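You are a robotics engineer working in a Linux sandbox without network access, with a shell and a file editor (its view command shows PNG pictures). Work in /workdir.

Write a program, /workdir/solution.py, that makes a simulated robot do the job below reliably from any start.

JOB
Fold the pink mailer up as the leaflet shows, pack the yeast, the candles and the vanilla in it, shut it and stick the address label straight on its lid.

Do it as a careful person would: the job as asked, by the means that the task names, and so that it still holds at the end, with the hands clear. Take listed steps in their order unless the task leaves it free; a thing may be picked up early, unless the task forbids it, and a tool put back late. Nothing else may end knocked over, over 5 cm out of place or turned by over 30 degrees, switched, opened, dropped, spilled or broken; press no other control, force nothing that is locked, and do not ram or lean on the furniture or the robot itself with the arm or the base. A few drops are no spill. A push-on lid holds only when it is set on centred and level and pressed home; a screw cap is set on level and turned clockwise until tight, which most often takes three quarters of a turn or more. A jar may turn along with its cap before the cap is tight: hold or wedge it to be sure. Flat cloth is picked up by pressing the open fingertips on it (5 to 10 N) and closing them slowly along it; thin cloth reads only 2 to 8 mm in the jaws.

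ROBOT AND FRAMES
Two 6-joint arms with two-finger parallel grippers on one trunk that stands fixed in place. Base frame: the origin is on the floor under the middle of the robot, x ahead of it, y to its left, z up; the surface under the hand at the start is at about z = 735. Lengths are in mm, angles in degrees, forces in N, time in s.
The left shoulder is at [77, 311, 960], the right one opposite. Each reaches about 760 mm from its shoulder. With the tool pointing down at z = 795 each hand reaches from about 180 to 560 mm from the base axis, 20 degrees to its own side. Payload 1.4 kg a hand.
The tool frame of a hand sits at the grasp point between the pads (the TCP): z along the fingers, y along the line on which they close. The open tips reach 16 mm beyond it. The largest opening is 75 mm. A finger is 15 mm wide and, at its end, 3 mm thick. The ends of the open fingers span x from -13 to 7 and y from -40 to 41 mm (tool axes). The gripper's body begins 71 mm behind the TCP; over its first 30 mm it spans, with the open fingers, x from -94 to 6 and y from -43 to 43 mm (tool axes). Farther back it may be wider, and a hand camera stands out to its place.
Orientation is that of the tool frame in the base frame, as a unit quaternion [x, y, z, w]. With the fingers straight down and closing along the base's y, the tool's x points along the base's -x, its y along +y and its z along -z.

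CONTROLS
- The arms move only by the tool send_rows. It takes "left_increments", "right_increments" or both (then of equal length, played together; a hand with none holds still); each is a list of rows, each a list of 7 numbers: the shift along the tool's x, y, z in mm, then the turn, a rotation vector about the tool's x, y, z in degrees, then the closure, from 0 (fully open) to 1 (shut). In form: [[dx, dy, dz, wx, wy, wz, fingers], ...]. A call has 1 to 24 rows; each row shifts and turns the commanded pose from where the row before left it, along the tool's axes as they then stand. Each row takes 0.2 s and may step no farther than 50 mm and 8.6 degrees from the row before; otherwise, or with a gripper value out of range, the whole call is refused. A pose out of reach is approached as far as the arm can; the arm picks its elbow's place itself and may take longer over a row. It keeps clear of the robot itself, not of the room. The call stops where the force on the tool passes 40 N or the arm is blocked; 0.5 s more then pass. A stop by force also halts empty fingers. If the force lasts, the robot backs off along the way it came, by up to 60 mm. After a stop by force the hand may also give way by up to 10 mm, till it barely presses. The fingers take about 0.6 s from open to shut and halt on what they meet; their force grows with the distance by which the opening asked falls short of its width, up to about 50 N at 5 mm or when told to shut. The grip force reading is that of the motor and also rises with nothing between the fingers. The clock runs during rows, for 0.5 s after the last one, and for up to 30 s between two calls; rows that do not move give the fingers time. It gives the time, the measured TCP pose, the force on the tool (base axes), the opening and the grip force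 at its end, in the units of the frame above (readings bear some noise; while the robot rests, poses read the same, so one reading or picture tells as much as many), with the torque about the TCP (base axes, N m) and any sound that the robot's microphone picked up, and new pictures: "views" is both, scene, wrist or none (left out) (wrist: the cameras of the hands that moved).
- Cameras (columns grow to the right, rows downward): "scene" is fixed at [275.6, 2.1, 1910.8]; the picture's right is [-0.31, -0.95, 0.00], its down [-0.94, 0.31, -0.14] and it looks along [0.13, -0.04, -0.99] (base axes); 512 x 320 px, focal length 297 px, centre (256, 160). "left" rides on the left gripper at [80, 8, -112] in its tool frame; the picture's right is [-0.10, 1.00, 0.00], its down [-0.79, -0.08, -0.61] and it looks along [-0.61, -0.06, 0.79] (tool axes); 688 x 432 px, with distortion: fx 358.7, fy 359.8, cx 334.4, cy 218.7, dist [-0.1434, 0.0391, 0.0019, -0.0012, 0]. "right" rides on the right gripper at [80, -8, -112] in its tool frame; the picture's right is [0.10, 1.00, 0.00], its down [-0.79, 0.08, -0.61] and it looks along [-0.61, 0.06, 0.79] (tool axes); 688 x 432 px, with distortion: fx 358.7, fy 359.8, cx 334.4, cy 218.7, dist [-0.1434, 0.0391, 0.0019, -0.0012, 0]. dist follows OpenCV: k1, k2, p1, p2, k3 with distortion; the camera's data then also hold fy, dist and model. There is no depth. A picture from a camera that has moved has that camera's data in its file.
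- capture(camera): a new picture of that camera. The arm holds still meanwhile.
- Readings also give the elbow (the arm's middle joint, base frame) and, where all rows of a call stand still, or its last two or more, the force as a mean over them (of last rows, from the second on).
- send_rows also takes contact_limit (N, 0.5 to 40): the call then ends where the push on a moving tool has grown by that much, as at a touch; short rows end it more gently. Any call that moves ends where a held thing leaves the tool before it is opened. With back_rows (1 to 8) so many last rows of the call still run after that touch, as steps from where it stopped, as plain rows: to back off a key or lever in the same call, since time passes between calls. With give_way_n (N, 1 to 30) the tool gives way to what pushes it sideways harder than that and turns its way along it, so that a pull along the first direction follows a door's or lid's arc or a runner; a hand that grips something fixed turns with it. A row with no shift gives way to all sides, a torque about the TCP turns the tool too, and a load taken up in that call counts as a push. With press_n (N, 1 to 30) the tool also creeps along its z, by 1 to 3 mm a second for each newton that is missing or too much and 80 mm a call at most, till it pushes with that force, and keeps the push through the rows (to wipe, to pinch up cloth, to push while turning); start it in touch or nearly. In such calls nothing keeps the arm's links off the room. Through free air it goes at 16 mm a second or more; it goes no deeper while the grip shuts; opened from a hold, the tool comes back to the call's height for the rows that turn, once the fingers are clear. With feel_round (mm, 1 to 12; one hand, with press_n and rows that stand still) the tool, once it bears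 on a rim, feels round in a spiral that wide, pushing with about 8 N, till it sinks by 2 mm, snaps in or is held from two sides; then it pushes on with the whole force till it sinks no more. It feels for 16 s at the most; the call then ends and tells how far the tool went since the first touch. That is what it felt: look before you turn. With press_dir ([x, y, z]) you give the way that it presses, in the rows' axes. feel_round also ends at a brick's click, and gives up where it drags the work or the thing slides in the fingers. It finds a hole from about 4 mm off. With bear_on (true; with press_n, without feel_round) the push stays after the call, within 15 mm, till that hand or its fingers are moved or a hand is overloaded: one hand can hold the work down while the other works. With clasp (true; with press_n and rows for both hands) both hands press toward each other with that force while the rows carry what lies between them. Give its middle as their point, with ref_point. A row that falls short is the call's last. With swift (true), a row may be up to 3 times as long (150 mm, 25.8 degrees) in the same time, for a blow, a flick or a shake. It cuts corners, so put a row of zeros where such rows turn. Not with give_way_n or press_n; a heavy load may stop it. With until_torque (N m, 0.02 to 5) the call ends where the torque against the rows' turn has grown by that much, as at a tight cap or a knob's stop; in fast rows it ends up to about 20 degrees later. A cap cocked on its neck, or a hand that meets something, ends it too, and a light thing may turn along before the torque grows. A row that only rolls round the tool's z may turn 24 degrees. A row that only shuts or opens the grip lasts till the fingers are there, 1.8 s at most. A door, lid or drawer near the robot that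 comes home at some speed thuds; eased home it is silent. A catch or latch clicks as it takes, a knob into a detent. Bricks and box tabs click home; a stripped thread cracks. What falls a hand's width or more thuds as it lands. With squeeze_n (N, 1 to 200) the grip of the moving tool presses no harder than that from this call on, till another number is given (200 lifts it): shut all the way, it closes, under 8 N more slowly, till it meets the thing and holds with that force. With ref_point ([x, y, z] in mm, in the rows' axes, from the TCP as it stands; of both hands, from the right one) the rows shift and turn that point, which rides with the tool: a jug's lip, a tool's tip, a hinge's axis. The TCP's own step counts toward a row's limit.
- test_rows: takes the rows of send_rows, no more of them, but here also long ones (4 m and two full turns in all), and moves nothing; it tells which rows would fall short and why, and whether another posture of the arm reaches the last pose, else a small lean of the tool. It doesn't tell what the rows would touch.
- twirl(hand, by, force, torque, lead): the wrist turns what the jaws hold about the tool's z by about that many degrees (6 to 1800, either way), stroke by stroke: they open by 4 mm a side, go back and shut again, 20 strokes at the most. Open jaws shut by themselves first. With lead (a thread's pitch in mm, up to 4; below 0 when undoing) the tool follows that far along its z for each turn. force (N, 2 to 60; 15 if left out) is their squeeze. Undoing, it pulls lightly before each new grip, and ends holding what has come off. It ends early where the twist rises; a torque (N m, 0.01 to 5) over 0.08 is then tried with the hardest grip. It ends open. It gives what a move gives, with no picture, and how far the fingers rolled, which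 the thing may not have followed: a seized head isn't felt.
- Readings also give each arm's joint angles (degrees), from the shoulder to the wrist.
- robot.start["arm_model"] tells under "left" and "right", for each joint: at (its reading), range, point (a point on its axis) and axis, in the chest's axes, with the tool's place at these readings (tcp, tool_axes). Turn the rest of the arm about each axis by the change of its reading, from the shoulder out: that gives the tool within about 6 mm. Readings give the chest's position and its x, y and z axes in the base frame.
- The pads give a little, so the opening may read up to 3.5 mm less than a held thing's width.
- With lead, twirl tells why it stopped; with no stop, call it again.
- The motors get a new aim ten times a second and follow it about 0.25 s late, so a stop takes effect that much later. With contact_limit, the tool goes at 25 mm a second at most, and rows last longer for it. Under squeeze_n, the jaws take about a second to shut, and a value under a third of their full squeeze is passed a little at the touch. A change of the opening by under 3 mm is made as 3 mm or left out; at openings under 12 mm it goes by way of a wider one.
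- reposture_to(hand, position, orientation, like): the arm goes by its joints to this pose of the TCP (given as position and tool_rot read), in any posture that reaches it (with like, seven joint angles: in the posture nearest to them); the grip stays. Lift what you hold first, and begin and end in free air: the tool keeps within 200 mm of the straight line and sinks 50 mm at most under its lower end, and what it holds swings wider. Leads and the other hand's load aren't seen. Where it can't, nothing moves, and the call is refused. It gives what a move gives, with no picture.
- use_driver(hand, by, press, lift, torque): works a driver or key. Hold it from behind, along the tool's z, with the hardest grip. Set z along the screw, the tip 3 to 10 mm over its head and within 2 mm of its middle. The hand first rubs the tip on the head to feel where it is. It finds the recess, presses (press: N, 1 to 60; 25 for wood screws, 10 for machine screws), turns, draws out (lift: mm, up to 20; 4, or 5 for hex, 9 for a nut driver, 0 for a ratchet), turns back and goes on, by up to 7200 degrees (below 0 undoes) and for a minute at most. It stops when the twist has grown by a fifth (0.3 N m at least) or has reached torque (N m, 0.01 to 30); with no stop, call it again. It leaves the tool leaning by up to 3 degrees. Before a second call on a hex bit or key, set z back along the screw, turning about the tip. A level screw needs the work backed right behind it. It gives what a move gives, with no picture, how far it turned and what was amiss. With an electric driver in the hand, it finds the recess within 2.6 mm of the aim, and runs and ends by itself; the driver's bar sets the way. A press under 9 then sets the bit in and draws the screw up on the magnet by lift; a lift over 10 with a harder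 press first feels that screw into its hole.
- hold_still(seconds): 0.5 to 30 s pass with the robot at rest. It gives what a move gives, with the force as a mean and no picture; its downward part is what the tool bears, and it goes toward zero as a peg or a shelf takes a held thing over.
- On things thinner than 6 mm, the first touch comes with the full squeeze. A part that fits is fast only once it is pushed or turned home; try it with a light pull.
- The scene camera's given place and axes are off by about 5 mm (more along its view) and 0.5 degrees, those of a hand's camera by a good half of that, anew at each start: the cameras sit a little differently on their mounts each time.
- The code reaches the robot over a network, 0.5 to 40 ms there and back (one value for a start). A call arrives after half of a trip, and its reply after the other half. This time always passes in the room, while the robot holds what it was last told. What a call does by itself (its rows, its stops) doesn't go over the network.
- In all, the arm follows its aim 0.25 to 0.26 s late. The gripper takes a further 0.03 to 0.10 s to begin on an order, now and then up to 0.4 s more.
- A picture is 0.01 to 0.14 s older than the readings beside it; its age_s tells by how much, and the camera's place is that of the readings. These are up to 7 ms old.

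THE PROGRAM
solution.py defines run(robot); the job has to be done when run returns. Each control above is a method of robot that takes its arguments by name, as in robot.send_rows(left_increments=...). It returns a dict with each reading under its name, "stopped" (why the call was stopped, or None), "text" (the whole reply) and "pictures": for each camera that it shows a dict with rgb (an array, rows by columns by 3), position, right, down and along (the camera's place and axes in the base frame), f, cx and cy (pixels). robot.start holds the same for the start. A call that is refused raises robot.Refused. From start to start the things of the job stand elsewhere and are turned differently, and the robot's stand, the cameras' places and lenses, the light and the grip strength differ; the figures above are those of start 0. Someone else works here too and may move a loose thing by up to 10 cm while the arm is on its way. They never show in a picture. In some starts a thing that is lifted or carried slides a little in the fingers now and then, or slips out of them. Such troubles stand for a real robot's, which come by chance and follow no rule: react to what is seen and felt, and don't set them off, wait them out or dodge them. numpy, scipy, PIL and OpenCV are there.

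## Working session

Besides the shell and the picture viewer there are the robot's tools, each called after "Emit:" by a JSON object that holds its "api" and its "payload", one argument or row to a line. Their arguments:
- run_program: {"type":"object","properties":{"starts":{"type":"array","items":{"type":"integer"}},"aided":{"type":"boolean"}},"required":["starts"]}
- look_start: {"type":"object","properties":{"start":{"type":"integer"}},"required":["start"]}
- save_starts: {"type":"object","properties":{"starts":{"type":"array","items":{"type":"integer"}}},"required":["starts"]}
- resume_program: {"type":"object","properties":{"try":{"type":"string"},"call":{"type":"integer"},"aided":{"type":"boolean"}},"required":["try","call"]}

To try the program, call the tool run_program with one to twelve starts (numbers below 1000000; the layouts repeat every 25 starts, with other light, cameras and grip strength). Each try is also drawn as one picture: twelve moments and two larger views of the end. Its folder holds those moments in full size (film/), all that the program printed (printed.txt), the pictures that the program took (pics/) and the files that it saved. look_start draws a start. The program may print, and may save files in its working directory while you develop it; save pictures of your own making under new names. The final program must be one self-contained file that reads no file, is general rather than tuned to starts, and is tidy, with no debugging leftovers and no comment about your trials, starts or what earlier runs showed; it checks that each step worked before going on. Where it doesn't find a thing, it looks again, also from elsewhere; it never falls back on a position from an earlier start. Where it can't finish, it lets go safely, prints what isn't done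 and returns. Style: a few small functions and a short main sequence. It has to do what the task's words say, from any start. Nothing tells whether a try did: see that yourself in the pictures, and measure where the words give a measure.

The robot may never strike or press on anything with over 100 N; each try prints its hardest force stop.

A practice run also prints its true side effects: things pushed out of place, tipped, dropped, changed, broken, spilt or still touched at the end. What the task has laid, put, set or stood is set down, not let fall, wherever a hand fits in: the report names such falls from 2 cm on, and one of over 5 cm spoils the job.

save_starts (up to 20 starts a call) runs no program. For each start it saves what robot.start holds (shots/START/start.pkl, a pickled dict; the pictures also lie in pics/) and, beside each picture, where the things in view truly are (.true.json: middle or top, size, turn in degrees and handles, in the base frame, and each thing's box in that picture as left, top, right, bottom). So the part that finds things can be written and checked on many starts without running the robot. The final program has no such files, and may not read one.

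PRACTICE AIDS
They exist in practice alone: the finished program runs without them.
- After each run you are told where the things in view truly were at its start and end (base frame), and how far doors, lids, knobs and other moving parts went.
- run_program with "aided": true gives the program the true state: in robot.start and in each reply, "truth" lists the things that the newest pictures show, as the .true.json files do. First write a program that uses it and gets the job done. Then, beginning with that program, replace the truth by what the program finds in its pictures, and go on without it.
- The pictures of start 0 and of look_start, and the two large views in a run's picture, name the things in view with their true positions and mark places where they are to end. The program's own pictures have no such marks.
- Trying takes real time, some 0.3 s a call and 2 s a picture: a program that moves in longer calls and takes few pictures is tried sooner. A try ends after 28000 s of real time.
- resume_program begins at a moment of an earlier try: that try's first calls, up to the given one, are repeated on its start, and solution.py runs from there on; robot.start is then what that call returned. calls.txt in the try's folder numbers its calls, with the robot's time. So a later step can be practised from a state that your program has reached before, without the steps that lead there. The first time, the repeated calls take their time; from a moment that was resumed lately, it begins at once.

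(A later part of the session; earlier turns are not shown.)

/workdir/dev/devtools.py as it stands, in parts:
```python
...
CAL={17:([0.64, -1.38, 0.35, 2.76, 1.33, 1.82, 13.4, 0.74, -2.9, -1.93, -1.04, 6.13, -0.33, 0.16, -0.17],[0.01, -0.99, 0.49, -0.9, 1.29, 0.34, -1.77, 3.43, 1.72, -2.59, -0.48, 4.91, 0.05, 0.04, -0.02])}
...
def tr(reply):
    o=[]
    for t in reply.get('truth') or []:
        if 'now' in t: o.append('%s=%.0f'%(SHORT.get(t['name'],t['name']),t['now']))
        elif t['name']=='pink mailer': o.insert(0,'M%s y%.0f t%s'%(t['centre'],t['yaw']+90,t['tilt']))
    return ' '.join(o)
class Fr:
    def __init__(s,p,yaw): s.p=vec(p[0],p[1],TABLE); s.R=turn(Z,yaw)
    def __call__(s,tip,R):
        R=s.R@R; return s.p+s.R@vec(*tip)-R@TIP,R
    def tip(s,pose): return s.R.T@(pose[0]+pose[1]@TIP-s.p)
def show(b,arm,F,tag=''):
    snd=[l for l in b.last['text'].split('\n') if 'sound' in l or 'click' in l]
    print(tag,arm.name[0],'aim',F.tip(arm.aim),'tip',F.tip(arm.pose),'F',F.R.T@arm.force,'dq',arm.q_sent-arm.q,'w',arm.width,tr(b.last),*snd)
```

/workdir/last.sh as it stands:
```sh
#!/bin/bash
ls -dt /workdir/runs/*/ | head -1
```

```bash
cd /workdir; cat > src/a_core.py <<'E'
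import math
from collections import namedtuple

import cv2
import numpy as np
from scipy.ndimage import map_coordinates
from scipy.spatial.transform import Rotation

TABLE = 735.0
CARD = 3.0
X, Y, Z = np.eye(3)
JOINTS = [0, 1, 3, 4, 5, 6]
TIP = np.array([2.0, 0.0, 16.0])  # between the fingertips, from the TCP

# Where the fingertips are, the tool's axes, and the force that the tips exert.
Pose = namedtuple("Pose", "p R f", defaults=[np.zeros(3)])


class Failed(Exception):
    """A step that could not be done."""


def vec(*v):
    return np.array(v, float)


def norm(v):
    return float(np.linalg.norm(v))


def unit(v):
    return np.asarray(v, float) / norm(v)


def rot(v):
    return cv2.Rodrigues(np.asarray(v, float))[0]


def rotvec(R):
    return Rotation.from_matrix(R).as_rotvec()


def turn(axis, degrees):
    return rot(unit(axis) * math.radians(degrees))


def frame(z, x):
    """Tool axes with the fingers along z and the camera's side toward x."""
    z = unit(z)
    x = unit(np.asarray(x, float) - z * np.dot(z, x))
    return np.stack([x, np.cross(z, x), z], 1)


DOWN = frame(-Z, -X)


def between(a, b, step, swing):
    """Poses from a (left out) to b, at most step mm and swing degrees apart."""
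    w = rotvec(b.R @ a.R.T)
    n = math.ceil(max(0.1, norm(b.p - a.p) / step, math.degrees(norm(w)) / swing, norm(b.f - a.f) / 2.5))
    return [Pose(a.p + (b.p - a.p) * s, rot(w * s) @ a.R, a.f + (b.f - a.f) * s) for s in np.arange(1, n + 1) / n]


class Arm:
    """One arm: its kinematics, its calibration and what it was last told."""

    SAG = vec(0, 0.08, 0.0, 0.7, 0.7, 1.5)  # unread give, degrees per N m of weight
    GIVE = np.degrees(1e-3 / vec(80, 80, 80, 10, 10, 10))  # the motors' give, degrees per N mm
    BAND = vec(0.26, 0.82, 0.55, 0.58, 0.52, 0.42)  # by how much friction holds each joint back

    def __init__(self, name, start):
        model, chest = start["arm_model"][name], vec(*start["chest position"])
        self.name, self.side = name, 1 if name == "left" else -1
        self.q0 = vec(*model["at"])[JOINTS]
        self.limits = np.array(model["range"])[JOINTS]
        self.points = np.array(model["point"])[JOINTS] + chest
        self.axes = [unit(model["axis"][j]) for j in JOINTS]
        self.tool = Rotation.from_matrix(np.array(model["tool_axes"]).T).as_matrix()
        self.tip = vec(*model["tcp"]) + chest + self.tool @ TIP
        self.cal = np.zeros(15)  # joint offsets, base shift, camera shift, camera turn
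        self.grip = 0.0
        self.read(start)
        self.rebase()
        picture = start["pictures"][name]
        p, R, _ = self.reading
        axes = np.stack([picture[k] for k in ("right", "down", "along")], 1)
        self.mount = R.T @ (picture["position"] - p), R.T @ axes

    def read(self, reply):
        key = self.name + "_"
        self.q = vec(*reply[key + "joint angles"])[JOINTS]
        R = Rotation.from_quat(reply[key + "tool_rot"]).as_matrix()
        self.reading = Pose(vec(*reply[key + "position"]) + R @ TIP, R)
        self.force = vec(*reply[key + "wrist_force"])
        self.width = reply[key + "gripper_width"]

    def rebase(self):
        """After a stop the command restarts from where the hand is."""
        self.q_sent, self.q_aim, self.push = self.q, self.q, np.zeros(3)
        self.bias, self.lag = np.zeros(6), np.zeros(6)

    def sync(self):
        """Take the present place as the aim; right only where the hand bears just its planned push."""
        self.bias += self.q_aim - self.q
        self.q_aim = self.q

    def chain(self, q):
        R, t, points, axes = np.eye(3), np.zeros(3), [], []
        for axis, point, angle in zip(self.axes, self.points, np.radians(q - self.q0)):
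            points.append(R @ point + t)
            axes.append(R @ axis)
            R = R @ rot(axis * angle)
            t = points[-1] - R @ point
        return R @ self.tip + t, R @ self.tool, np.array(points), np.array(axes)

    def sag(self, q):
        p, R, points, axes = self.chain(q)
        centres = np.vstack([(points[1:4] + points[2:5]) / 2, points[5], p + R @ vec(-37, 0, -111)])
        moments = np.cumsum((centres * vec(1.2, 0.9, 0.4, 0.35, 0.7)[:, None])[::-1], 0)[::-1]
        levers = moments - points[1:] * vec(3.55, 2.35, 1.45, 1.05, 0.7)[:, None]
        return self.SAG * 9.81e-3 * vec(0, *(axes[1:, 1] * levers[:, 0] - axes[1:, 0] * levers[:, 1]))

    def true_pose(self, q, cal=None, sag=None):
        cal = self.cal if cal is None else cal
        p, R = self.chain(q + cal[:6] + (self.sag(q) if sag is None else sag))[:2]
        return Pose(p + cal[6:9], R)

    @property
    def pose(self):
        p, R, _ = self.true_pose(self.q)
        return Pose(p + self.reading.p - self.chain(self.q)[0], R)

    @property
    def aim(self):
        return self.true_pose(self.q_aim)._replace(f=self.push)

    def solve(self, pose, q):
        """Joint readings that truly put the tool at pose, and by how much they miss it."""
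        for i in range(40):
            if i < 3 or i % 4 == 0:
                offset = self.cal[:6] + self.sag(q)
            p, R, points, axes = self.chain(q + offset)
            miss = np.r_[pose.p - self.cal[6:9] - p, 200 * rotvec(pose.R @ R.T)]
            if norm(miss) < 0.1:
                break
            J = np.hstack([np.cross(axes, p - points), 200 * axes]).T
            step = np.degrees(np.linalg.solve(J.T @ J + 10 * np.eye(6), J.T @ miss))
            q = np.clip(q + step * min(1, 25 / abs(step).max()), self.limits[:, 0] + 3, self.limits[:, 1] - 3)
        return q, norm(miss)

    def rows(self, poses):
        """Rows for send_rows that pass through poses, with friction and the pushes made up for."""
        rows = []
        for pose in poses:
            q, miss = self.solve(pose, self.q_aim)
            if miss > 3:
                print("MISS", self.name, round(miss), pose.p, q)
            self.lag = np.clip(self.lag + (q - self.q_aim) / 0.08, -1, 1)
            self.q_aim, self.push = q, pose.f
            p, _, points, axes = self.chain(q)
            q = q + self.bias + self.BAND * self.lag + self.GIVE * (np.cross(axes, p - points) @ pose.f)
            q = np.clip(q, self.limits[:, 0] + 0.5, self.limits[:, 1] - 0.5)
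            a, b = (Pose(p - R @ TIP, R) for p, R, *_ in (self.chain(self.q_sent), self.chain(q)))
            for c in between(a, b, 49, 8.5):
                rows.append([*map(float, a.R.T @ (c.p - a.p)), *map(float, np.degrees(rotvec(a.R.T @ c.R))), self.grip])
                a = c
            self.q_sent = q
        return rows


class Bot:
    """Both arms, moved in true base coordinates."""

    def __init__(self, robot):
        self.robot, self.last = robot, robot.start
        self.left, self.right = self.arms = Arm("left", robot.start), Arm("right", robot.start)

    def note(self, reply):
        self.last = reply
        for arm in self.arms:
            arm.read(reply)

    def play(self, paths, **options):
        """Play one list of poses for each arm together; True if it ran to its end."""
        rows = {arm: arm.rows(poses) for arm, poses in paths.items()}
        n = max(map(len, rows.values()))
        for i in range(0, n, 24):
            part = {arm.name + "_increments": (r + [[0.0] * 6 + [arm.grip]] * n)[i:min(n, i + 24)] for arm, r in rows.items()}
            self.note(self.robot.send_rows(**part, **options))
            if self.last["stopped"] or "out of reach" in self.last["text"]:
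                print("STOP", self.last["stopped"], [l for l in self.last["text"].split("\n") if "reach" in l])
                for arm in paths:
                    arm.rebase()
                return False
        return True

    def path(self, arm, poses, step):
        out, at = [], arm.aim
        for pose in poses:
            out += between(at, pose, step, min(6.0, step))
            at = pose
        return out

    def go(self, arm, *poses, step=35, grip=None, **options):
        if grip is not None:
            arm.grip = grip
        return self.play({arm: self.path(arm, poses, step)}, **options)

    def settle(self, arm, pose, within=1.2):
        """Bring a free hand exactly to pose."""
        for _ in range(3):
            arm.sync()
            if norm(arm.pose.p - pose.p) < within:
                break
            self.go(arm, pose, step=8)
E
python3 - <<'E'
s=open('/workdir/dev/devtools.py').read()
s=s.replace("""    def __call__(s,tip,R):
        R=s.R@R; return s.p+s.R@vec(*tip)-R@TIP,R
    def tip(s,pose): return s.R.T@(pose[0]+pose[1]@TIP-s.p)""","""    def __call__(s,tip,R,f=(0,0,0)): return Pose(s.p+s.R@vec(*tip),s.R@R,s.R@vec(*f))
    def tip(s,pose): return s.R.T@(pose.p-s.p)""")
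s=s.replace("'dq',arm.q_sent-arm.q,'w',arm.width,","'w',arm.width,")
s=s.replace("if 'now' in t: o.append","if 'now' in t and abs(t['now'])>.9: o.append")
s=s.replace("'M%s y%.0f t%s'%(t['centre'],","'M%d,%d,%d y%.0f t%s'%(*t['centre'],")
s+='''
_print=print; LOG=[]
def print(*a):
    with open('log.txt','a') as f: _print(*a,file=f)
'''
open('/workdir/dev/devtools.py','w').write(s)
E
cat > dev/e5.py <<'E'
def run(robot):
    b=Bot(robot); L,R=b.arms; L.cal,R.cal=map(np.array,CAL[17]); F=Fr((386,-38),-1)
    b.go(R,F((0,-50,140),DOWN),F((0,-50,20),DOWN),grip=1); show(b,R,F); b.settle(R,F((0,-50,20),DOWN)); show(b,R,F)
    for z,f in((8,0),(3,1),(3,4),(3,10)): b.go(R,F((0,-50,z),DOWN,(0,0,-f)),step=5); show(b,R,F)
    T=frame(vec(0,-.42,-.9),-X)
    b.go(L,F((0,252,100),T),F((0,252,20),T),grip=1); show(b,L,F); b.settle(L,F((0,252,12),T)); show(b,L,F)
    for z,f in((5,0),(1,1),(1,3),(1,1)): b.go(L,F((0,252,z),T,(0,0,-f)),step=5); show(b,L,F)
    for y,f in((246,1),(243,2),(243,4)): b.go(L,F((0,y,1),T,(0,-f,-1)),step=4); show(b,L,F)
    robot.capture(camera='left')
    for a in(1,3,6,10,15,20,30,45,60,75,90):
        a=math.radians(a); r=144; d=vec(0,math.cos(a),math.sin(a))
        b.go(L,F(vec(0,98,1)+r*d,T,-d*4*(a<.5)),step=4); show(b,L,F,'%.0f'%math.degrees(a))
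    robot.capture(camera='scene')
    b.go(L,F((0,260,160),T),step=8); show(b,L,F)
    b.note(robot.hold_still(seconds=5)); print(tr(robot.capture(camera='scene')))
E
cat src/a_core.py dev/devtools.py dev/e5.py > solution.py
```

```text
(no output)
```

Emit:
{"api": "run_program", "payload": {
  "starts": [17],
  "aided": true
}}

```text
start 17: the program ran to its end; ended at 48 s after 33 calls; force stops 0; side effects: mo box is still touched; picture: runs/008_start17/film.png
truly, at the start (base frame, mm): pink mailer middle [386.0, -38.0, 736.0], turned -91.0 degrees; yeast middle [507.0, 184.0, 745.0], turned 140.0 degrees; pink mailer inside top [390.0, -38.0, 738.0], turned -91.0 degrees; candles middle [479.0, 285.0, 744.0], turned 82.0 degrees; vanilla middle [474.0, 392.0, 744.0], turned 102.0 degrees; address label middle [432.0, -404.0, 810.0], turned -98.0 degrees; pink mailer left inner wall middle [389.0, 170.0, 736.0], turned to 0.0 degrees (shut 90.0, open 0.0); pink mailer left wall top middle [388.0, 133.0, 736.0], turned to 0.0 degrees (shut 90.0, open 0.0); pink mailer left outer wall middle [388.0, 95.0, 736.0], turned to 0.0 degrees (shut 90.0, open 0.0); pink mailer left front ear middle [293.0, 86.0, 736.0], turned to -0.0 degrees (shut 90.0, open 0.0); pink mailer left back ear middle [482.0, 83.0, 736.0], turned to 0.0 degrees (shut 90.0, open 0.0); label feeder middle [472.0, -409.0, 772.0], turned -98.0 degrees; pink mailer left lid wing middle [578.0, 72.0, 736.0], turned to 0.0 degrees (shut 90.0, open 0.0); pink mailer front wall middle [290.0, -37.0, 736.0], turned to 0.0 degrees (shut 90.0, open 0.0); pink mailer back wall middle [482.0, -40.0, 736.0], turned to -0.0 degrees (shut 90.0, open 0.0); pink mailer right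 inner wall middle [383.0, -246.0, 736.0], turned to 0.0 degrees (shut 90.0, open 0.0)
truly, at the end (base frame, mm): pink mailer middle [386.0, -38.0, 736.0], turned -91.0 degrees; yeast middle [507.0, 184.0, 745.0], turned 140.0 degrees; pink mailer inside top [390.0, -38.0, 738.0], turned -91.0 degrees; candles middle [479.0, 285.0, 744.0], turned 82.0 degrees; vanilla middle [474.0, 392.0, 744.0], turned 102.0 degrees; address label middle [432.0, -404.0, 810.0], turned -98.0 degrees; pink mailer right outer wall middle [384.0, -171.0, 736.0], turned to 0.0 degrees (shut 90.0, open 0.0); pink mailer back wall middle [482.0, -40.0, 736.0], turned to 0.0 degrees (shut 90.0, open 0.0); pink mailer front wall middle [290.0, -37.0, 736.0], turned to 0.0 degrees (shut 90.0, open 0.0); pink mailer right back ear middle [479.0, -162.0, 736.0], turned to 0.0 degrees (shut 90.0, open 0.0); pink mailer right front ear middle [289.0, -159.0, 736.0], turned to 0.0 degrees (shut 90.0, open 0.0); pink mailer right wall top middle [383.0, -209.0, 736.0], turned to -0.0 degrees (shut 90.0, open 0.0); pink mailer right inner wall middle [383.0, -246.0, 736.0], turned to -0.0 degrees (shut 90.0, open 0.0); pink mailer left inner wall middle [389.0, 170.0, 737.0], turned to 0.0 degrees (shut 90.0, open 0.0); pink mailer left outer wall middle [388.0, 95.0, 737.0], turned to 0.0 degrees (shut 90.0, open 0.0); pink mailer lid middle [576.0, -41.0, 736.0], turned to -0.0 degrees (shut 90.0, open 0.0)
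truly, parts that move: pink mailer left inner wall turns from 90 (shut) to 0 (open) degrees: 0 at the start, 0 to 0 on the way, 0 at the end; pink mailer left wall top turns from 90 (shut) to 0 (open) degrees: 0 at the start, 0 to 0 on the way, -0 at the end; pink mailer left outer wall turns from 90 (shut) to 0 (open) degrees: 0 at the start, 0 to 0 on the way, 0 at the end; pink mailer left front ear turns from 90 (shut) to 0 (open) degrees: -0 at the start, -0 to -0 on the way, -0 at the end; pink mailer left back ear turns from 90 (shut) to 0 (open) degrees: 0 at the start, 0 to 0 on the way, -0 at the end; pink mailer left lid wing turns from 90 (shut) to 0 (open) degrees: 0 at the start, 0 to 0 on the way, 0 at the end; pink mailer front wall turns from 90 (shut) to 0 (open) degrees: 0 at the start, 0 to 0 on the way, 0 at the end; pink mailer back wall turns from 90 (shut) to 0 (open) degrees: -0 at the start, -0 to -0 on the way, 0 at the end
```

```bash
cd /workdir; d=$(./last.sh); echo $d; cat $d/log.txt
```

```text
/workdir/runs/008_start17/
 r aim [ -0. -50.  20.] tip [  0.2 -48.5  21. ] F [ 1.3  0.8 -0.1] w 0.0 M386,-38,736 y-1 t0
 r aim [ -0. -50.  20.] tip [  0.6 -48.5  19.9] F [-1.4 -1.2 -0.6] w 0.0 M386,-38,736 y-1 t0
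 r aim [ -0. -50.   8.] tip [ -0.7 -49.4   7.5] F [0.7 0.6 1.5] w 0.0 M386,-38,736 y-1 t0
 r aim [ -0. -50.   3.] tip [  0.2 -49.3   4.1] F [ 0.1 -0.2  5.1] w 0.0 M386,-38,736 y-1 t0
 r aim [ -0. -50.   3.] tip [ -0.1 -49.1   3.6] F [0.5 0.6 8.1] w 0.0 M386,-38,736 y-1 t0
 r aim [ -0. -50.   3.] tip [ -0.5 -49.7   3.2] F [ 1.6 -0.5 14.2] w 0.0 M386,-38,736 y-1 t0
 l aim [ -0. 252.  20.] tip [ -0.5 251.9  17.9] F [-0.5 -0.   0.5] w 0.0 M386,-38,736 y-1 t0
 l aim [ -0.8 251.6  11.8] tip [ -1.1 251.6  11.9] F [-1.   0.1  1.6] w 0.0 M386,-38,736 y-1 t0
 l aim [ -0. 252.   5.] tip [ -3.7 251.7   4.8] F [-1.4 -0.2  0. ] w 0.0 M386,-38,736 y-1 t0
 l aim [ -0. 252.   1.] tip [ -1.5 252.    1.6] F [-0.2 -0.1  3.7] w 0.0 M386,-38,736 y-1 t0
 l aim [ -0. 252.   1.] tip [ -1.6 251.9   1. ] F [-0.6 -0.6  3.8] w 0.0 M386,-38,736 y-1 t0
 l aim [ -0. 252.   1.] tip [ -1.4 252.    1.6] F [ 0.7 -0.2  1.8] w 0.0 M386,-38,736 y-1 t0
 l aim [ -0. 246.   1.] tip [ -0.3 243.7   2. ] F [1.3 1.5 4. ] w 0.0 M386,-38,736 y-1 t0
 l aim [ -0. 243.   1.] tip [ -0.7 241.4   2. ] F [0.9 2.5 3.3] w 0.0 M386,-38,736 y-1 t0
 l aim [ -0. 243.   1.] tip [ -0.4 240.8   2.4] F [0.5 3.8 1. ] w 0.0 M386,-38,736 y-1 t0
1 l aim [ -0.  242.    3.5] tip [ -2.1 240.5   4.2] F [ 2.1  4.  -0.8] w 0.0 M386,-38,736 y-1 t0
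3 l aim [ -0.  241.8   8.5] tip [ -3.  228.4  13.4] F [ 0.3 -0.2 -1. ] w 0.0 M386,-38,736 y-1 t0
6 l aim [ -0.  241.2  16.1] tip [  1.  227.3  22.5] F [ 1.5  0.8 -1.9] w 0.0 M386,-38,736 y-1 t0
10 l aim [ -0.  239.8  26. ] tip [ -0.4 227.2  30.4] F [ 0.3 -0.4 -1.6] w 0.0 M386,-38,736 y-1 t0
15 l aim [ -0.  237.1  38.3] tip [ -2.1 224.   42.5] F [ 0.6  0.6 -1.1] w 0.0 M386,-38,736 y-1 t0
20 l aim [ -0.  233.3  50.3] tip [ -1.1 219.8  52.5] F [-0.2 -0.  -1. ] w 0.0 M386,-38,736 y-1 t0
30 l aim [ -0.  222.7  73. ] tip [ -0.8 221.2  73.1] F [ 0.2  0.  -0.5] w 0.0 M386,-38,736 y-1 t0
45 l aim [ -0.  199.8 102.8] tip [ -0.1 200.5 103.5] F [ 0.3 -0.8 -0.5] w 0.0 M386,-38,736 y-1 t0
60 l aim [ -0.  170.  125.7] tip [  0.1 170.  126.9] F [ 0.7  0.3 -1.7] w 0.0 M386,-38,736 y-1 t0
75 l aim [ -0.  135.3 140.1] tip [ -1.3 135.5 141.2] F [-2.4  1.1 -0.7] w 0.0 M386,-38,736 y-1 t0
90 l aim [ -0.  98. 145.] tip [  0.3  99.2 145.9] F [-2.3  0.7 -0.6] w 0.0 M386,-38,736 y-1 t0
 l aim [ -0. 260. 160.] tip [ -1.6 258.1 161.6] F [-1.3 -0.7 -0.6] w 0.0 M386,-38,736 y-1 t0
M386,-38,736 y-1 t0
```

```bash
cd /workdir; python3 - <<'E'
s=open('src/a_core.py').read()
s=s.replace("""        self.grip = 0.0
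        self.read(start)""","""        self.grip = 0.0
        self.point = np.zeros(3)  # the point of the hand that poses refer to, from TIP
        self.read(start)""")
s=s.replace("""        p, R, _ = self.true_pose(self.q)
        return Pose(p + self.reading.p - self.chain(self.q)[0], R)""","""        p, R, _ = self.true_pose(self.q)
        return Pose(p + R @ self.point + self.reading.p - self.chain(self.q)[0], R)""")
s=s.replace("""        return self.true_pose(self.q_aim)._replace(f=self.push)""","""        p, R, _ = self.true_pose(self.q_aim)
        return Pose(p + R @ self.point, R, self.push)""")
s=s.replace("miss = np.r_[pose.p - self.cal[6:9] - p,","miss = np.r_[pose.p - pose.R @ self.point - self.cal[6:9] - p,")
s=s.replace("""            p, _, points, axes = self.chain(q)
            q = q + self.bias + self.BAND * self.lag + self.GIVE * (np.cross(axes, p - points) @ pose.f)""","""            p, R, points, axes = self.chain(q)
            give = self.GIVE * (np.cross(axes, p + R @ self.point - points) @ pose.f)
            q = q + self.bias + self.BAND * self.lag + give""")
open('src/a_core.py','w').write(s)
E
cat > dev/e5.py <<'E'
def run(robot):
    b=Bot(robot); L,R=b.arms; L.cal,R.cal=map(np.array,CAL[17]); F=Fr((386,-38),-1)
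    b.go(R,F((0,-50,140),DOWN),F((0,-50,20),DOWN),grip=1); b.settle(R,F((0,-50,20),DOWN))
    b.go(R,F((0,-50,3),DOWN),F((0,-50,3),DOWN,(0,0,-12)),step=5); show(b,R,F)
    T=turn(X,-7)@DOWN; L.point=vec(0,37.5,0); print(T[:,2])
    b.go(L,F((0,250,100),T),F((0,250,20),T),grip=0); show(b,L,F); b.settle(L,F((0,250,12),T)); show(b,L,F)
    for z,f in((5,0),(0,1)): b.go(L,F((0,250,z),T,(0,0,-f)),step=5); show(b,L,F)
    for y,f in((244,1),(241,2),(241,5)): b.go(L,F((0,y,0),T,(0,-f,-1)),step=4); show(b,L,F)
    robot.capture(camera='left')
    for a in(.5,1,2,3,4,6,10,15,20,30,45,60,75,90):
        a=math.radians(a); r=143; d=vec(0,math.cos(a),math.sin(a))
        b.go(L,F(vec(0,98,0)+r*d,T,-d*5),step=4); show(b,L,F,'%.0f'%math.degrees(a))
        if L.pose.p[1]<L.aim.p[1]-9: break
    robot.capture(camera='left')
    robot.capture(camera='scene')
    b.go(L,F((0,260,160),T),step=8); show(b,L,F)
    b.note(robot.hold_still(seconds=5)); print(tr(robot.capture(camera='scene')))
E
cat src/a_core.py dev/devtools.py dev/e5.py > solution.py
```

```text
(no output)
```

Emit:
{"api": "run_program", "payload": {
  "starts": [17],
  "aided": true
}}

```text
start 17: the program ran to its end; ended at 32 s after 25 calls; force stops 0; side effects: mo box is still touched; picture: runs/009_start17/film.png
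truly, at the start (base frame, mm): pink mailer middle [386.0, -38.0, 736.0], turned -91.0 degrees; yeast middle [507.0, 184.0, 745.0], turned 140.0 degrees; pink mailer inside top [390.0, -38.0, 738.0], turned -91.0 degrees; candles middle [479.0, 285.0, 744.0], turned 82.0 degrees; vanilla middle [474.0, 392.0, 744.0], turned 102.0 degrees; address label middle [432.0, -404.0, 810.0], turned -98.0 degrees; pink mailer left inner wall middle [389.0, 170.0, 736.0], turned to 0.0 degrees (shut 90.0, open 0.0); pink mailer left wall top middle [388.0, 133.0, 736.0], turned to 0.0 degrees (shut 90.0, open 0.0); pink mailer left outer wall middle [388.0, 95.0, 736.0], turned to 0.0 degrees (shut 90.0, open 0.0); pink mailer left front ear middle [293.0, 86.0, 736.0], turned to -0.0 degrees (shut 90.0, open 0.0); pink mailer left back ear middle [482.0, 83.0, 736.0], turned to 0.0 degrees (shut 90.0, open 0.0); label feeder middle [472.0, -409.0, 772.0], turned -98.0 degrees; pink mailer left lid wing middle [578.0, 72.0, 736.0], turned to 0.0 degrees (shut 90.0, open 0.0); pink mailer front wall middle [290.0, -37.0, 736.0], turned to 0.0 degrees (shut 90.0, open 0.0); pink mailer back wall middle [482.0, -40.0, 736.0], turned to -0.0 degrees (shut 90.0, open 0.0); pink mailer right inner wall middle [383.0, -246.0, 736.0], turned to 0.0 degrees (shut 90.0, open 0.0)
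truly, at the end (base frame, mm): pink mailer middle [386.0, -38.0, 736.0], turned -91.0 degrees; yeast middle [507.0, 184.0, 745.0], turned 140.0 degrees; pink mailer inside top [390.0, -38.0, 738.0], turned -91.0 degrees; candles middle [479.0, 285.0, 744.0], turned 82.0 degrees; vanilla middle [474.0, 392.0, 744.0], turned 102.0 degrees; address label middle [432.0, -404.0, 810.0], turned -98.0 degrees; pink mailer right outer wall middle [384.0, -171.0, 737.0], turned to 0.0 degrees (shut 90.0, open 0.0); pink mailer front wall middle [290.0, -37.0, 736.0], turned to 0.0 degrees (shut 90.0, open 0.0); pink mailer back wall middle [482.0, -40.0, 736.0], turned to 0.0 degrees (shut 90.0, open 0.0); pink mailer right back ear middle [479.0, -162.0, 737.0], turned to 0.0 degrees (shut 90.0, open 0.0); pink mailer right front ear middle [289.0, -159.0, 736.0], turned to 0.0 degrees (shut 90.0, open 0.0); pink mailer right wall top middle [383.0, -209.0, 737.0], turned to -0.0 degrees (shut 90.0, open 0.0); pink mailer right inner wall middle [383.0, -246.0, 737.0], turned to -0.0 degrees (shut 90.0, open 0.0); pink mailer left inner wall middle [389.0, 170.0, 738.0], turned to 0.3 degrees (shut 90.0, open 0.0); pink mailer left wall top middle [388.0, 133.0, 737.0], turned to 0.1 degrees (shut 90.0, open 0.0); pink mailer left outer wall middle [388.0, 95.0, 737.0], turned to 0.5 degrees (shut 90.0, open 0.0)
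truly, parts that move: pink mailer left inner wall turns from 90 (shut) to 0 (open) degrees: 0 at the start, 0 to 9.6 on the way, 0.3 at the end; pink mailer left wall top turns from 90 (shut) to 0 (open) degrees: 0 at the start, 0 to 10.2 on the way, 0.1 at the end; pink mailer left outer wall turns from 90 (shut) to 0 (open) degrees: 0 at the start, 0 to 9.1 on the way, 0.5 at the end; pink mailer left front ear turns from 90 (shut) to 0 (open) degrees: -0 at the start, -0 to -0 on the way, -0 at the end; pink mailer left back ear turns from 90 (shut) to 0 (open) degrees: 0 at the start, 0 to 0 on the way, 0 at the end; pink mailer left lid wing turns from 90 (shut) to 0 (open) degrees: 0 at the start, 0 to 0 on the way, 0 at the end; pink mailer front wall turns from 90 (shut) to 0 (open) degrees: 0 at the start, 0 to 0 on the way, 0 at the end; pink mailer back wall turns from 90 (shut) to 0 (open) degrees: -0 at the start, -0 to -0 on the way, 0 at the end
```

```bash
cd /workdir; d=$(./last.sh); echo $d; cat $d/log.txt
```

```text
/workdir/runs/009_start17/
 r aim [ -0. -50.   3.] tip [ -1.9 -52.6   2.7] F [-0.7 -0.9 15.2] w 0.0 M386,-38,736 y-1 t0
[ 0.  -0.1 -1. ]
 l aim [ -0. 250.  20.] tip [ -0.9 249.7  17.8] F [-0.4 -0.3  1.8] w 75.1 M386,-38,736 y-1 t0
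 l aim [ -0.8 250.5  11.8] tip [ -0.7 250.6  11.9] F [-0.3 -0.9  0.8] w 75.1 M386,-38,736 y-1 t0
 l aim [ -0. 250.   5.] tip [ -1.3 249.3   4.6] F [-2.3  0.7  0.9] w 75.1 M386,-38,736 y-1 t0
 l aim [ -0. 250.  -0.] tip [ -0.  248.9   1.4] F [1.2 0.1 7.6] w 74.9 M386,-38,736 y-1 t0
 l aim [ -0. 244.  -0.] tip [  0.5 242.2   2. ] F [-2.4  0.8  1.1] w 75.1 M386,-38,736 y-1 t0
 l aim [ -0. 241.  -0.] tip [  0.2 238.6   1.4] F [-1.1  2.6  0.2] w 75.1 M386,-38,736 y-1 t0
 l aim [ -0. 241.  -0.] tip [  0.5 237.6   2. ] F [0.6 3.5 0.4] w 75.1 M386,-38,736 y-1 t0
0 l aim [ -0.  241.    1.3] tip [  1.2 237.4   2.7] F [-0.3  5.1 -1.6] w 75.1 M386,-38,736 y-1 t0
1 l aim [ -0.  241.    2.5] tip [  1.1 237.6   3.2] F [ 1.4  4.6 -1.1] w 75.1 M386,-38,736 y-1 t0
2 l aim [ -0.  240.9   5. ] tip [  1.  237.7   5.4] F [-0.2  5.2 -1.9] w 75.1 M386,-38,736 y-1 t0 Lo=1
3 l aim [ -0.  240.8   7.5] tip [  1.  237.6   7.2] F [ 0.3  3.7 -1.3] w 75.1 M386,-38,736 y-1 t0 Lo=2
4 l aim [ -0.  240.7  10. ] tip [  1.  237.6  10. ] F [ 0.   5.  -0.7] w 75.1 M386,-38,736 y-1 t0 Lo=2
6 l aim [ -0.  240.2  15. ] tip [  1.  237.3  14. ] F [0.2 3.8 0.6] w 75.1 M386,-38,736 y-1 t0 Li=2 Lt=2 Lo=3
10 l aim [ -0.  238.8  24.8] tip [  0.7 236.   24.1] F [-0.3  3.8 -0.6] w 75.1 M386,-38,736 y-1 t0 Li=4 Lt=4 Lo=4
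15 l aim [ -0.  236.1  37. ] tip [  1.1 233.5  35.3] F [-0.3  3.7 -0.2] w 75.1 M386,-38,736 y-1 t0 Li=6 Lt=7 Lo=7
20 l aim [ -0.  232.4  48.9] tip [  0.8 228.9  48.1] F [-1.4  3.7  0.4] w 75.1 M386,-38,736 y-1 t0 Li=10 Lt=10 Lo=9
30 l aim [ -0.  221.8  71.5] tip [  4.6 203.1  69.1] F [ 0.  -0.3 -0.9] w 75.1 M386,-38,736 y-1 t0
 l aim [ -0.1 260.  160. ] tip [  0.6 256.  160.8] F [-0.7  0.6 -1.3] w 75.1 M386,-38,736 y-1 t0
M386,-38,736 y-1 t0
```

```bash
cd /workdir
cat > dev/e6.py <<'E'
def mail(b):
    t=[t for t in b.last['truth'] if t['name']=='pink mailer'][0]; return Fr(t['centre'],t['yaw']+90)
def run(robot):
    b=Bot(robot); L,R=b.arms; L.cal,R.cal=map(np.array,CAL[17]); F=mail(b)
    T=turn(Z,-60)@DOWN
    b.go(L,F((40,60,140),T),F((40,60,15),T),grip=0.2)
    b.go(L,F((40,60,3),T),F((40,60,3),T,(0,0,-5)),step=5); show(b,L,F)
    b.go(L,F((20,60,3),T,(-2,0,-5)),step=5); show(b,L,F)
    b.go(L,F((20,60,3),T,(0,0,-12)),step=5); show(b,L,F)
    F=mail(b)
    T=turn(Y,-10)@turn(Z,90)@DOWN; R.point=vec(0,-37.5,0); print(T[:,1],T[:,2])
    b.go(R,F((-142,-60,150),T),F((-142,-60,10),T),grip=0); b.settle(R,F((-142,-60,5),T)); show(b,R,F)
    b.go(R,F((-142,-60,-4),T),F((-131,-60,-4),T,(2,0,0)),step=4); show(b,R,F)
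    def P(a,r,f=0,T=T):
        a=math.radians(a); d=vec(-math.cos(a),0,math.sin(a)); return F(vec(-61.5,-60,0)+r*d,T,-d*f)
    b.go(R,P(5,69,3),P(15,67,3),P(30,62,1),P(45,55),step=4); show(b,R,F)
    for a in(45,60,75,90,105,120,140):
        b.go(R,*[P(x,55) for x in range(a-30,a+1,10)],step=8); show(b,R,F,a)
        b.note(robot.hold_still(seconds=1)); show(b,R,F,a)
        b.go(R,*[P(x,55) for x in range(a,max(10,a-60),-10)],step=8); show(b,R,F,'back')
    b.note(robot.hold_still(seconds=10)); show(b,R,F)
    b.note(robot.hold_still(seconds=30)); show(b,R,F)
    robot.capture(camera='right')
E
cat src/a_core.py dev/devtools.py dev/e6.py > solution.py
```

```text
(no output)
```

Emit:
{"api": "run_program", "payload": {
  "starts": [17],
  "aided": true
}}

```text
start 17: the program ran to its end; ended at 78 s after 34 calls; force stops 0; side effects: mo box is still touched; picture: runs/010_start17/film.png
truly, at the start (base frame, mm): pink mailer middle [386.0, -38.0, 736.0], turned -91.0 degrees; yeast middle [507.0, 184.0, 745.0], turned 140.0 degrees; pink mailer inside top [390.0, -38.0, 738.0], turned -91.0 degrees; candles middle [479.0, 285.0, 744.0], turned 82.0 degrees; vanilla middle [474.0, 392.0, 744.0], turned 102.0 degrees; address label middle [432.0, -404.0, 810.0], turned -98.0 degrees; pink mailer left inner wall middle [389.0, 170.0, 736.0], turned to 0.0 degrees (shut 90.0, open 0.0); pink mailer left wall top middle [388.0, 133.0, 736.0], turned to 0.0 degrees (shut 90.0, open 0.0); pink mailer left outer wall middle [388.0, 95.0, 736.0], turned to 0.0 degrees (shut 90.0, open 0.0); pink mailer left front ear middle [293.0, 86.0, 736.0], turned to -0.0 degrees (shut 90.0, open 0.0); pink mailer left back ear middle [482.0,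 83.0, 736.0], turned to 0.0 degrees (shut 90.0, open 0.0); label feeder middle [472.0, -409.0, 772.0], turned -98.0 degrees; pink mailer left lid wing middle [578.0, 72.0, 736.0], turned to 0.0 degrees (shut 90.0, open 0.0); pink mailer front wall middle [290.0, -37.0, 736.0], turned to 0.0 degrees (shut 90.0, open 0.0); pink mailer back wall middle [482.0, -40.0, 736.0], turned to -0.0 degrees (shut 90.0, open 0.0); pink mailer right inner wall middle [383.0, -246.0, 736.0], turned to 0.0 degrees (shut 90.0, open 0.0)
truly, at the end (base frame, mm): pink mailer middle [374.0, -39.0, 736.0], turned -90.0 degrees; yeast middle [507.0, 184.0, 745.0], turned 140.0 degrees; pink mailer inside top [378.0, -39.0, 738.0], turned -90.0 degrees; candles middle [479.0, 285.0, 744.0], turned 82.0 degrees; vanilla middle [474.0, 392.0, 744.0], turned 102.0 degrees; address label middle [432.0, -404.0, 810.0], turned -98.0 degrees; pink mailer left outer wall middle [373.0, 94.0, 736.0], turned to 0.0 degrees (shut 90.0, open 0.0); pink mailer back wall middle [470.0, -38.0, 736.0], turned to 0.0 degrees (shut 90.0, open 0.0); pink mailer left back ear middle [468.0, 84.0, 737.0], turned to 0.0 degrees (shut 90.0, open 0.0); pink mailer left wall top middle [373.0, 132.0, 736.0], turned to 0.0 degrees (shut 90.0, open 0.0); pink mailer front wall middle [278.0, -40.0, 737.0], turned to 0.0 degrees (shut 90.0, open 0.0); pink mailer left front ear middle [278.0, 83.0, 737.0], turned to -0.0 degrees (shut 90.0, open 0.0); pink mailer left inner wall middle [373.0, 169.0, 736.0], turned to -0.0 degrees (shut 90.0, open 0.0); pink mailer left lid wing middle [564.0, 75.0, 737.0], turned to 0.0 degrees (shut 90.0, open 0.0); pink mailer lid middle [565.0, -38.0, 736.0], turned to -0.0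 degrees (shut 90.0, open 0.0); pink mailer right front ear middle [280.0, -162.0, 737.0], turned to 0.0 degrees (shut 90.0, open 0.0)
truly, parts that move: pink mailer left inner wall turns from 90 (shut) to 0 (open) degrees: 0 at the start, 0 to 0 on the way, -0 at the end; pink mailer left wall top turns from 90 (shut) to 0 (open) degrees: 0 at the start, 0 to 0 on the way, 0 at the end; pink mailer left outer wall turns from 90 (shut) to 0 (open) degrees: 0 at the start, 0 to 0 on the way, 0 at the end; pink mailer left front ear turns from 90 (shut) to 0 (open) degrees: -0 at the start, -0 to -0 on the way, -0 at the end; pink mailer left back ear turns from 90 (shut) to 0 (open) degrees: 0 at the start, 0 to 0 on the way, 0 at the end; pink mailer left lid wing turns from 90 (shut) to 0 (open) degrees: 0 at the start, 0 to 0 on the way, 0 at the end; pink mailer front wall turns from 90 (shut) to 0 (open) degrees: 0 at the start, 0 to 0 on the way, 0 at the end; pink mailer back wall turns from 90 (shut) to 0 (open) degrees: -0 at the start, -0 to -0 on the way, 0 at the end
```

```bash
cd /workdir; d=$(./last.sh); echo $d; cat $d/log.txt
```

```text
/workdir/runs/010_start17/
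 l aim [40. 60.  3.] tip [38.7 59.8  3.7] F [-0.3  0.4  7.8] w 59.9 M386,-38,736 y-1 t0
 l aim [20. 60.  3.] tip [20.2 57.6  4.8] F [ 5.7 -1.9  7.1] w 59.8 M374,-39,736 y0 t0
 l aim [20. 60.  3.] tip [21.  57.7  3.3] F [ 1.7  1.2 12.6] w 59.8 M374,-39,736 y0 t0
[-1.   0.  -0.2] [ 0.2  0.  -1. ]
STOP None ["right hand out of reach, approached as far as the arm can: row 17 (row 17: the arm would meet the robot's body; short by 32.0 mm and 1.0 degrees)"]
STOP None ["right hand out of reach, approached as far as the arm can: row 1 (row 1: the arm would meet the robot's body; short by 13.0 mm and 1.0 degrees)"]
STOP None ["right hand out of reach, approached as far as the arm can: row 1 (row 1: the arm would meet the robot's body; short by 13.0 mm and 1.0 degrees)"]
STOP None ["right hand out of reach, approached as far as the arm can: row 1 (row 1: the arm would meet the robot's body; short by 14.0 mm and 1.0 degrees)"]
 r aim [-140.9  -56.6  145. ] tip [-140.8  -56.9  145.1] F [-0.3 -0.2  0.7] w 75.1 M374,-39,736 y0 t0
STOP None ["right hand out of reach, approached as far as the arm can: row 1 (row 1: the arm would meet the robot's body; short by 9.0 mm and 1.0 degrees)"]
 r aim [-140.9  -56.6  145. ] tip [-140.8  -56.9  145.1] F [ 0.4 -0.1  0.7] w 75.1 M374,-39,736 y0 t0
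STOP None ["right hand out of reach, approached as far as the arm can: row 1 (row 1: the arm would meet the robot's body; short by 10.0 mm and 1.0 degrees)"]
 r aim [-140.9  -56.6  145. ] tip [-140.8  -56.9  145.1] F [ 0.6 -0.2  0.3] w 75.1 M374,-39,736 y0 t0
STOP None ["right hand out of reach, approached as far as the arm can: row 1 (row 1: the arm would meet the robot's body; short by 14.0 mm and 1.0 degrees)"]
45 r aim [-140.9  -56.6  145. ] tip [-140.8  -56.9  145.1] F [ 0.8 -0.8  1.8] w 75.1 M374,-39,736 y0 t0
45 r aim [-140.9  -56.6  145. ] tip [-140.8  -56.9  145.1] F [ 0.7 -1.5  0.9] w 75.1 M374,-39,736 y0 t0
STOP None ["right hand out of reach, approached as far as the arm can: row 1 (row 1: the arm would meet the robot's body; short by 13.0 mm and 1.0 degrees)"]
back r aim [-140.9  -56.6  145. ] tip [-140.8  -56.9  145.1] F [ 0.4 -0.8  0.7] w 75.1 M374,-39,736 y0 t0
STOP None ["right hand out of reach, approached as far as the arm can: row 1 (row 1: the arm would meet the robot's body; short by 13.0 mm and 1.0 degrees)"]
60 r aim [-140.9  -56.6  145. ] tip [-140.8  -56.9  145.1] F [ 0.  -0.1  1.1] w 75.1 M374,-39,736 y0 t0
60 r aim [-140.9  -56.6  145. ] tip [-140.8  -56.9  145.1] F [-0.1  0.3  1. ] w 75.1 M374,-39,736 y0 t0
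STOP None ["right hand out of reach, approached as far as the arm can: row 1 (row 1: the arm would meet the robot's body; short by 13.0 mm and 1.0 degrees)"]
back r aim [-140.9  -56.6  145. ] tip [-140.8  -56.9  145.1] F [0.3 0.  0.4] w 75.1 M374,-39,736 y0 t0
STOP None ["right hand out of reach, approached as far as the arm can: row 1 (row 1: the arm would meet the robot's body; short by 13.0 mm and 1.0 degrees)"]
75 r aim [-140.9  -56.6  145. ] tip [-140.8  -56.9  145.1] F [0.1 0.3 0.7] w 75.1 M374,-39,736 y0 t0
75 r aim [-140.9  -56.6  145. ] tip [-140.8  -56.9  145.1] F [0.2 1.  1.1] w 75.1 M374,-39,736 y0 t0
STOP None ["right hand out of reach, approached as far as the arm can: row 1 (row 1: the arm would meet the robot's body; short by 12.0 mm and 1.0 degrees)"]
back r aim [-140.9  -56.6  145. ] tip [-140.8  -56.9  145.1] F [0.3 0.1 0.8] w 75.1 M374,-39,736 y0 t0
STOP None ["right hand out of reach, approached as far as the arm can: row 1 (row 1: the arm would meet the robot's body; short by 13.0 mm and 1.0 degrees)"]
90 r aim [-140.9  -56.6  145. ] tip [-140.8  -56.9  145.1] F [ 0.1 -0.2  0.6] w 75.1 M374,-39,736 y0 t0
90 r aim [-140.9  -56.6  145. ] tip [-140.8  -56.9  145.1] F [ 0.2 -0.3  0.4] w 75.1 M374,-39,736 y0 t0
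STOP None ["right hand out of reach, approached as far as the arm can: row 1 (row 1: the arm would meet the robot's body; short by 12.0 mm and 1.0 degrees)"]
back r aim [-140.9  -56.6  145. ] tip [-140.8  -56.9  145.1] F [-0.3 -0.2  0.6] w 75.1 M374,-39,736 y0 t0
STOP None ["right hand out of reach, approached as far as the arm can: row 1 (row 1: the arm would meet the robot's body; short by 12.0 mm and 1.0 degrees)"]
105 r aim [-140.9  -56.6  145. ] tip [-140.8  -56.9  145.1] F [0.3 0.  1.3] w 75.1 M374,-39,736 y0 t0
105 r aim [-140.9  -56.6  145. ] tip [-140.8  -56.9  145.1] F [0.4 0.7 0.2] w 75.1 M374,-39,736 y0 t0
STOP None ["right hand out of reach, approached as far as the arm can: row 1 (row 1: the arm would meet the robot's body; short by 13.0 mm and 1.0 degrees)"]
back r aim [-140.9  -56.6  145. ] tip [-140.8  -56.9  145.1] F [-0.3  0.   0.6] w 75.1 M374,-39,736 y0 t0
STOP None ["right hand out of reach, approached as far as the arm can: row 1 (row 1: the arm would meet the robot's body; short by 12.0 mm and 1.0 degrees)"]
120 r aim [-140.9  -56.6  145. ] tip [-140.8  -56.9  145.1] F [ 0.7 -0.4  1.3] w 75.1 M374,-39,736 y0 t0
120 r aim [-140.9  -56.6  145. ] tip [-140.8  -56.9  145.1] F [0.1 0.8 0.5] w 75.1 M374,-39,736 y0 t0
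STOP None ["right hand out of reach, approached as far as the arm can: row 1 (row 1: the arm would meet the robot's body; short by 12.0 mm and 1.0 degrees)"]
back r aim [-140.9  -56.6  145. ] tip [-140.8  -56.9  145.1] F [0.5 0.  0.4] w 75.1 M374,-39,736 y0 t0
STOP None ["right hand out of reach, approached as far as the arm can: row 1 (row 1: the arm would meet the robot's body; short by 12.0 mm and 1.0 degrees)"]
140 r aim [-140.9  -56.6  145. ] tip [-140.8  -56.9  145.1] F [ 0.  -0.3  0.8] w 75.1 M374,-39,736 y0 t0
140 r aim [-140.9  -56.6  145. ] tip [-140.8  -56.9  145.1] F [-0.5  1.   0.5] w 75.1 M374,-39,736 y0 t0
STOP None ["right hand out of reach, approached as far as the arm can: row 1 (row 1: the arm would meet the robot's body; short by 12.0 mm and 1.0 degrees)"]
back r aim [-140.9  -56.6  145. ] tip [-140.8  -56.9  145.1] F [-0.8  0.6  0.2] w 75.1 M374,-39,736 y0 t0
 r aim [-140.9  -56.6  145. ] tip [-140.8  -56.9  145.1] F [-0.4  0.   0.5] w 75.1 M374,-39,736 y0 t0
 r aim [-140.9  -56.6  145. ] tip [-140.8  -56.9  145.1] F [-0.3 -0.3  0.6] w 75.1 M374,-39,736 y0 t0
```

```bash
cd /workdir; python3 - <<'E'
s=open('src/a_core.py').read()
s=s.replace("""                for arm in paths:
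                    arm.rebase()
                return False""","""                for arm in paths:
                    arm.rebase()
                self.stops += 1
                if self.stops > 2:
                    raise Failed("stopped")
                return False""").replace("        self.robot, self.last = robot, robot.start\n","        self.robot, self.last, self.stops = robot, robot.start, 0\n")
open('src/a_core.py','w').write(s)
s=open('dev/e6.py').read()
s=s.replace("R.point=vec(0,-37.5,0)","R.point=vec(0,37.5,0)")
s=s.replace("""    T=turn(Z,-60)@DOWN
""","""    probe(b)
    T=turn(Z,-60)@DOWN
""")
s+='''
import re
def probe(b):
    R=b.right
    for name,T in (('down',DOWN),('z90',turn(Z,90)@DOWN),('z-90',turn(Z,-90)@DOWN),('z140',turn(Z,140)@DOWN),('t30',turn(Y,-30)@DOWN),('t30z90',turn(Y,-30)@turn(Z,90)@DOWN),('t60z90',turn(Y,-60)@turn(Z,90)@DOWN)):
        out=[]
        for y in(-50,-200):
          for z in(735,810):
            p0,R0=R.reading.p-R.reading.R@TIP,R.reading.R; p1=vec(400,y,z)-T@TIP
            rows=[[*map(float,R0.T@(p1-p0)),*map(float,np.degrees(rotvec(R0.T@T))),0.]]+[[*map(float,T.T@vec(-12,0,0)),0,0,0,0.]]*23
            r=b.robot.test_rows(right_increments=rows)
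            m=re.search(r'row (\\d+): ([^;]*)',r['text'])
            out.append('y%d z%d: %s'%(y,z,'%d %s'%(400-12*(int(m[1])-2),m[2][-12:]) if m else 'ok'))
        print(name,out)
    print(r['text'][:600])
'''
open('dev/e6.py','w').write(s)
E
cat src/a_core.py dev/devtools.py dev/e6.py > solution.py
```

```text
(no output)
```

Emit:
{"api": "run_program", "payload": {
  "starts": [17],
  "aided": true
}}

```text
start 17: the program crashed; ended at 28 s after 40 calls; force stops 0; side effects: mo box is still touched; picture: runs/011_start17/film.png
truly, at the start (base frame, mm): pink mailer middle [386.0, -38.0, 736.0], turned -91.0 degrees; yeast middle [507.0, 184.0, 745.0], turned 140.0 degrees; pink mailer inside top [390.0, -38.0, 738.0], turned -91.0 degrees; candles middle [479.0, 285.0, 744.0], turned 82.0 degrees; vanilla middle [474.0, 392.0, 744.0], turned 102.0 degrees; address label middle [432.0, -404.0, 810.0], turned -98.0 degrees; pink mailer left inner wall middle [389.0, 170.0, 736.0], turned to 0.0 degrees (shut 90.0, open 0.0); pink mailer left wall top middle [388.0, 133.0, 736.0], turned to 0.0 degrees (shut 90.0, open 0.0); pink mailer left outer wall middle [388.0, 95.0, 736.0], turned to 0.0 degrees (shut 90.0, open 0.0); pink mailer left front ear middle [293.0, 86.0, 736.0], turned to -0.0 degrees (shut 90.0, open 0.0); pink mailer left back ear middle [482.0, 83.0, 736.0], turned to 0.0 degrees (shut 90.0, open 0.0); label feeder middle [472.0, -409.0, 772.0], turned -98.0 degrees; pink mailer left lid wing middle [578.0, 72.0, 736.0], turned to 0.0 degrees (shut 90.0, open 0.0); pink mailer front wall middle [290.0, -37.0, 736.0], turned to 0.0 degrees (shut 90.0, open 0.0); pink mailer back wall middle [482.0, -40.0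, 736.0], turned to -0.0 degrees (shut 90.0, open 0.0); pink mailer right inner wall middle [383.0, -246.0, 736.0], turned to 0.0 degrees (shut 90.0, open 0.0)
truly, at the end (base frame, mm): pink mailer middle [376.0, -39.0, 736.0], turned -90.0 degrees; yeast middle [507.0, 184.0, 745.0], turned 140.0 degrees; pink mailer inside top [380.0, -39.0, 738.0], turned -90.0 degrees; candles middle [479.0, 285.0, 744.0], turned 82.0 degrees; vanilla middle [474.0, 392.0, 744.0], turned 102.0 degrees; address label middle [432.0, -404.0, 810.0], turned -98.0 degrees; pink mailer front wall middle [280.0, -40.0, 736.0], turned to 0.0 degrees (shut 90.0, open 0.0); pink mailer left outer wall middle [375.0, 94.0, 737.0], turned to 0.0 degrees (shut 90.0, open 0.0); pink mailer back wall middle [472.0, -38.0, 736.0], turned to 0.0 degrees (shut 90.0, open 0.0); pink mailer left back ear middle [469.0, 84.0, 737.0], turned to 0.0 degrees (shut 90.0, open 0.0); pink mailer right front ear middle [282.0, -162.0, 737.0], turned to 0.0 degrees (shut 90.0, open 0.0); pink mailer left wall top middle [374.0, 132.0, 737.0], turned to -0.0 degrees (shut 90.0, open 0.0); pink mailer right outer wall middle [376.0, -172.0, 736.0], turned to -0.0 degrees (shut 90.0, open 0.0); pink mailer left front ear middle [280.0, 83.0, 737.0], turned to 0.0 degrees (shut 90.0, open 0.0); pink mailer right wall top middle [377.0, -210.0, 736.0], turned to 0.0 degrees (shut 90.0, open 0.0); pink mailer left inner wall middle [374.0, 169.0, 737.0], turned to -0.0 degrees (shut 90.0, open 0.0)
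truly, parts that move: pink mailer left inner wall turns from 90 (shut) to 0 (open) degrees: 0 at the start, 0 to 0 on the way, -0 at the end; pink mailer left wall top turns from 90 (shut) to 0 (open) degrees: 0 at the start, 0 to 0 on the way, -0 at the end; pink mailer left outer wall turns from 90 (shut) to 0 (open) degrees: 0 at the start, 0 to 0 on the way, 0 at the end; pink mailer left front ear turns from 90 (shut) to 0 (open) degrees: -0 at the start, -0 to -0 on the way, 0 at the end; pink mailer left back ear turns from 90 (shut) to 0 (open) degrees: 0 at the start, 0 to 0 on the way, 0 at the end; pink mailer left lid wing turns from 90 (shut) to 0 (open) degrees: 0 at the start, 0 to 0 on the way, 0 at the end; pink mailer front wall turns from 90 (shut) to 0 (open) degrees: 0 at the start, 0 to 0 on the way, 0 at the end; pink mailer back wall turns from 90 (shut) to 0 (open) degrees: -0 at the start, -0 to -0 on the way, 0 at the end
Traceback (most recent call last):
  File "solution.py", line 264, in run
    b.go(R,*[P(x,55) for x in range(a,max(10,a-60),-10)],step=8); show(b,R,F,'back')
    ~~~~^^^^^^^^^^^^^^^^^^^^^^^^^^^^^^^^^^^^^^^^^^^^^^^^^^^^^^^^
  File "solution.py", line 213, in go
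    return self.play({arm: self.path(arm, poses, step)}, **options)
           ~~~~~~~~~^^^^^^^^^^^^^^^^^^^^^^^^^^^^^^^^^^^^^^^^^^^^^^^
  File "solution.py", line 199, in play
    raise Failed("stopped")
<run_path>.Failed: stopped
```

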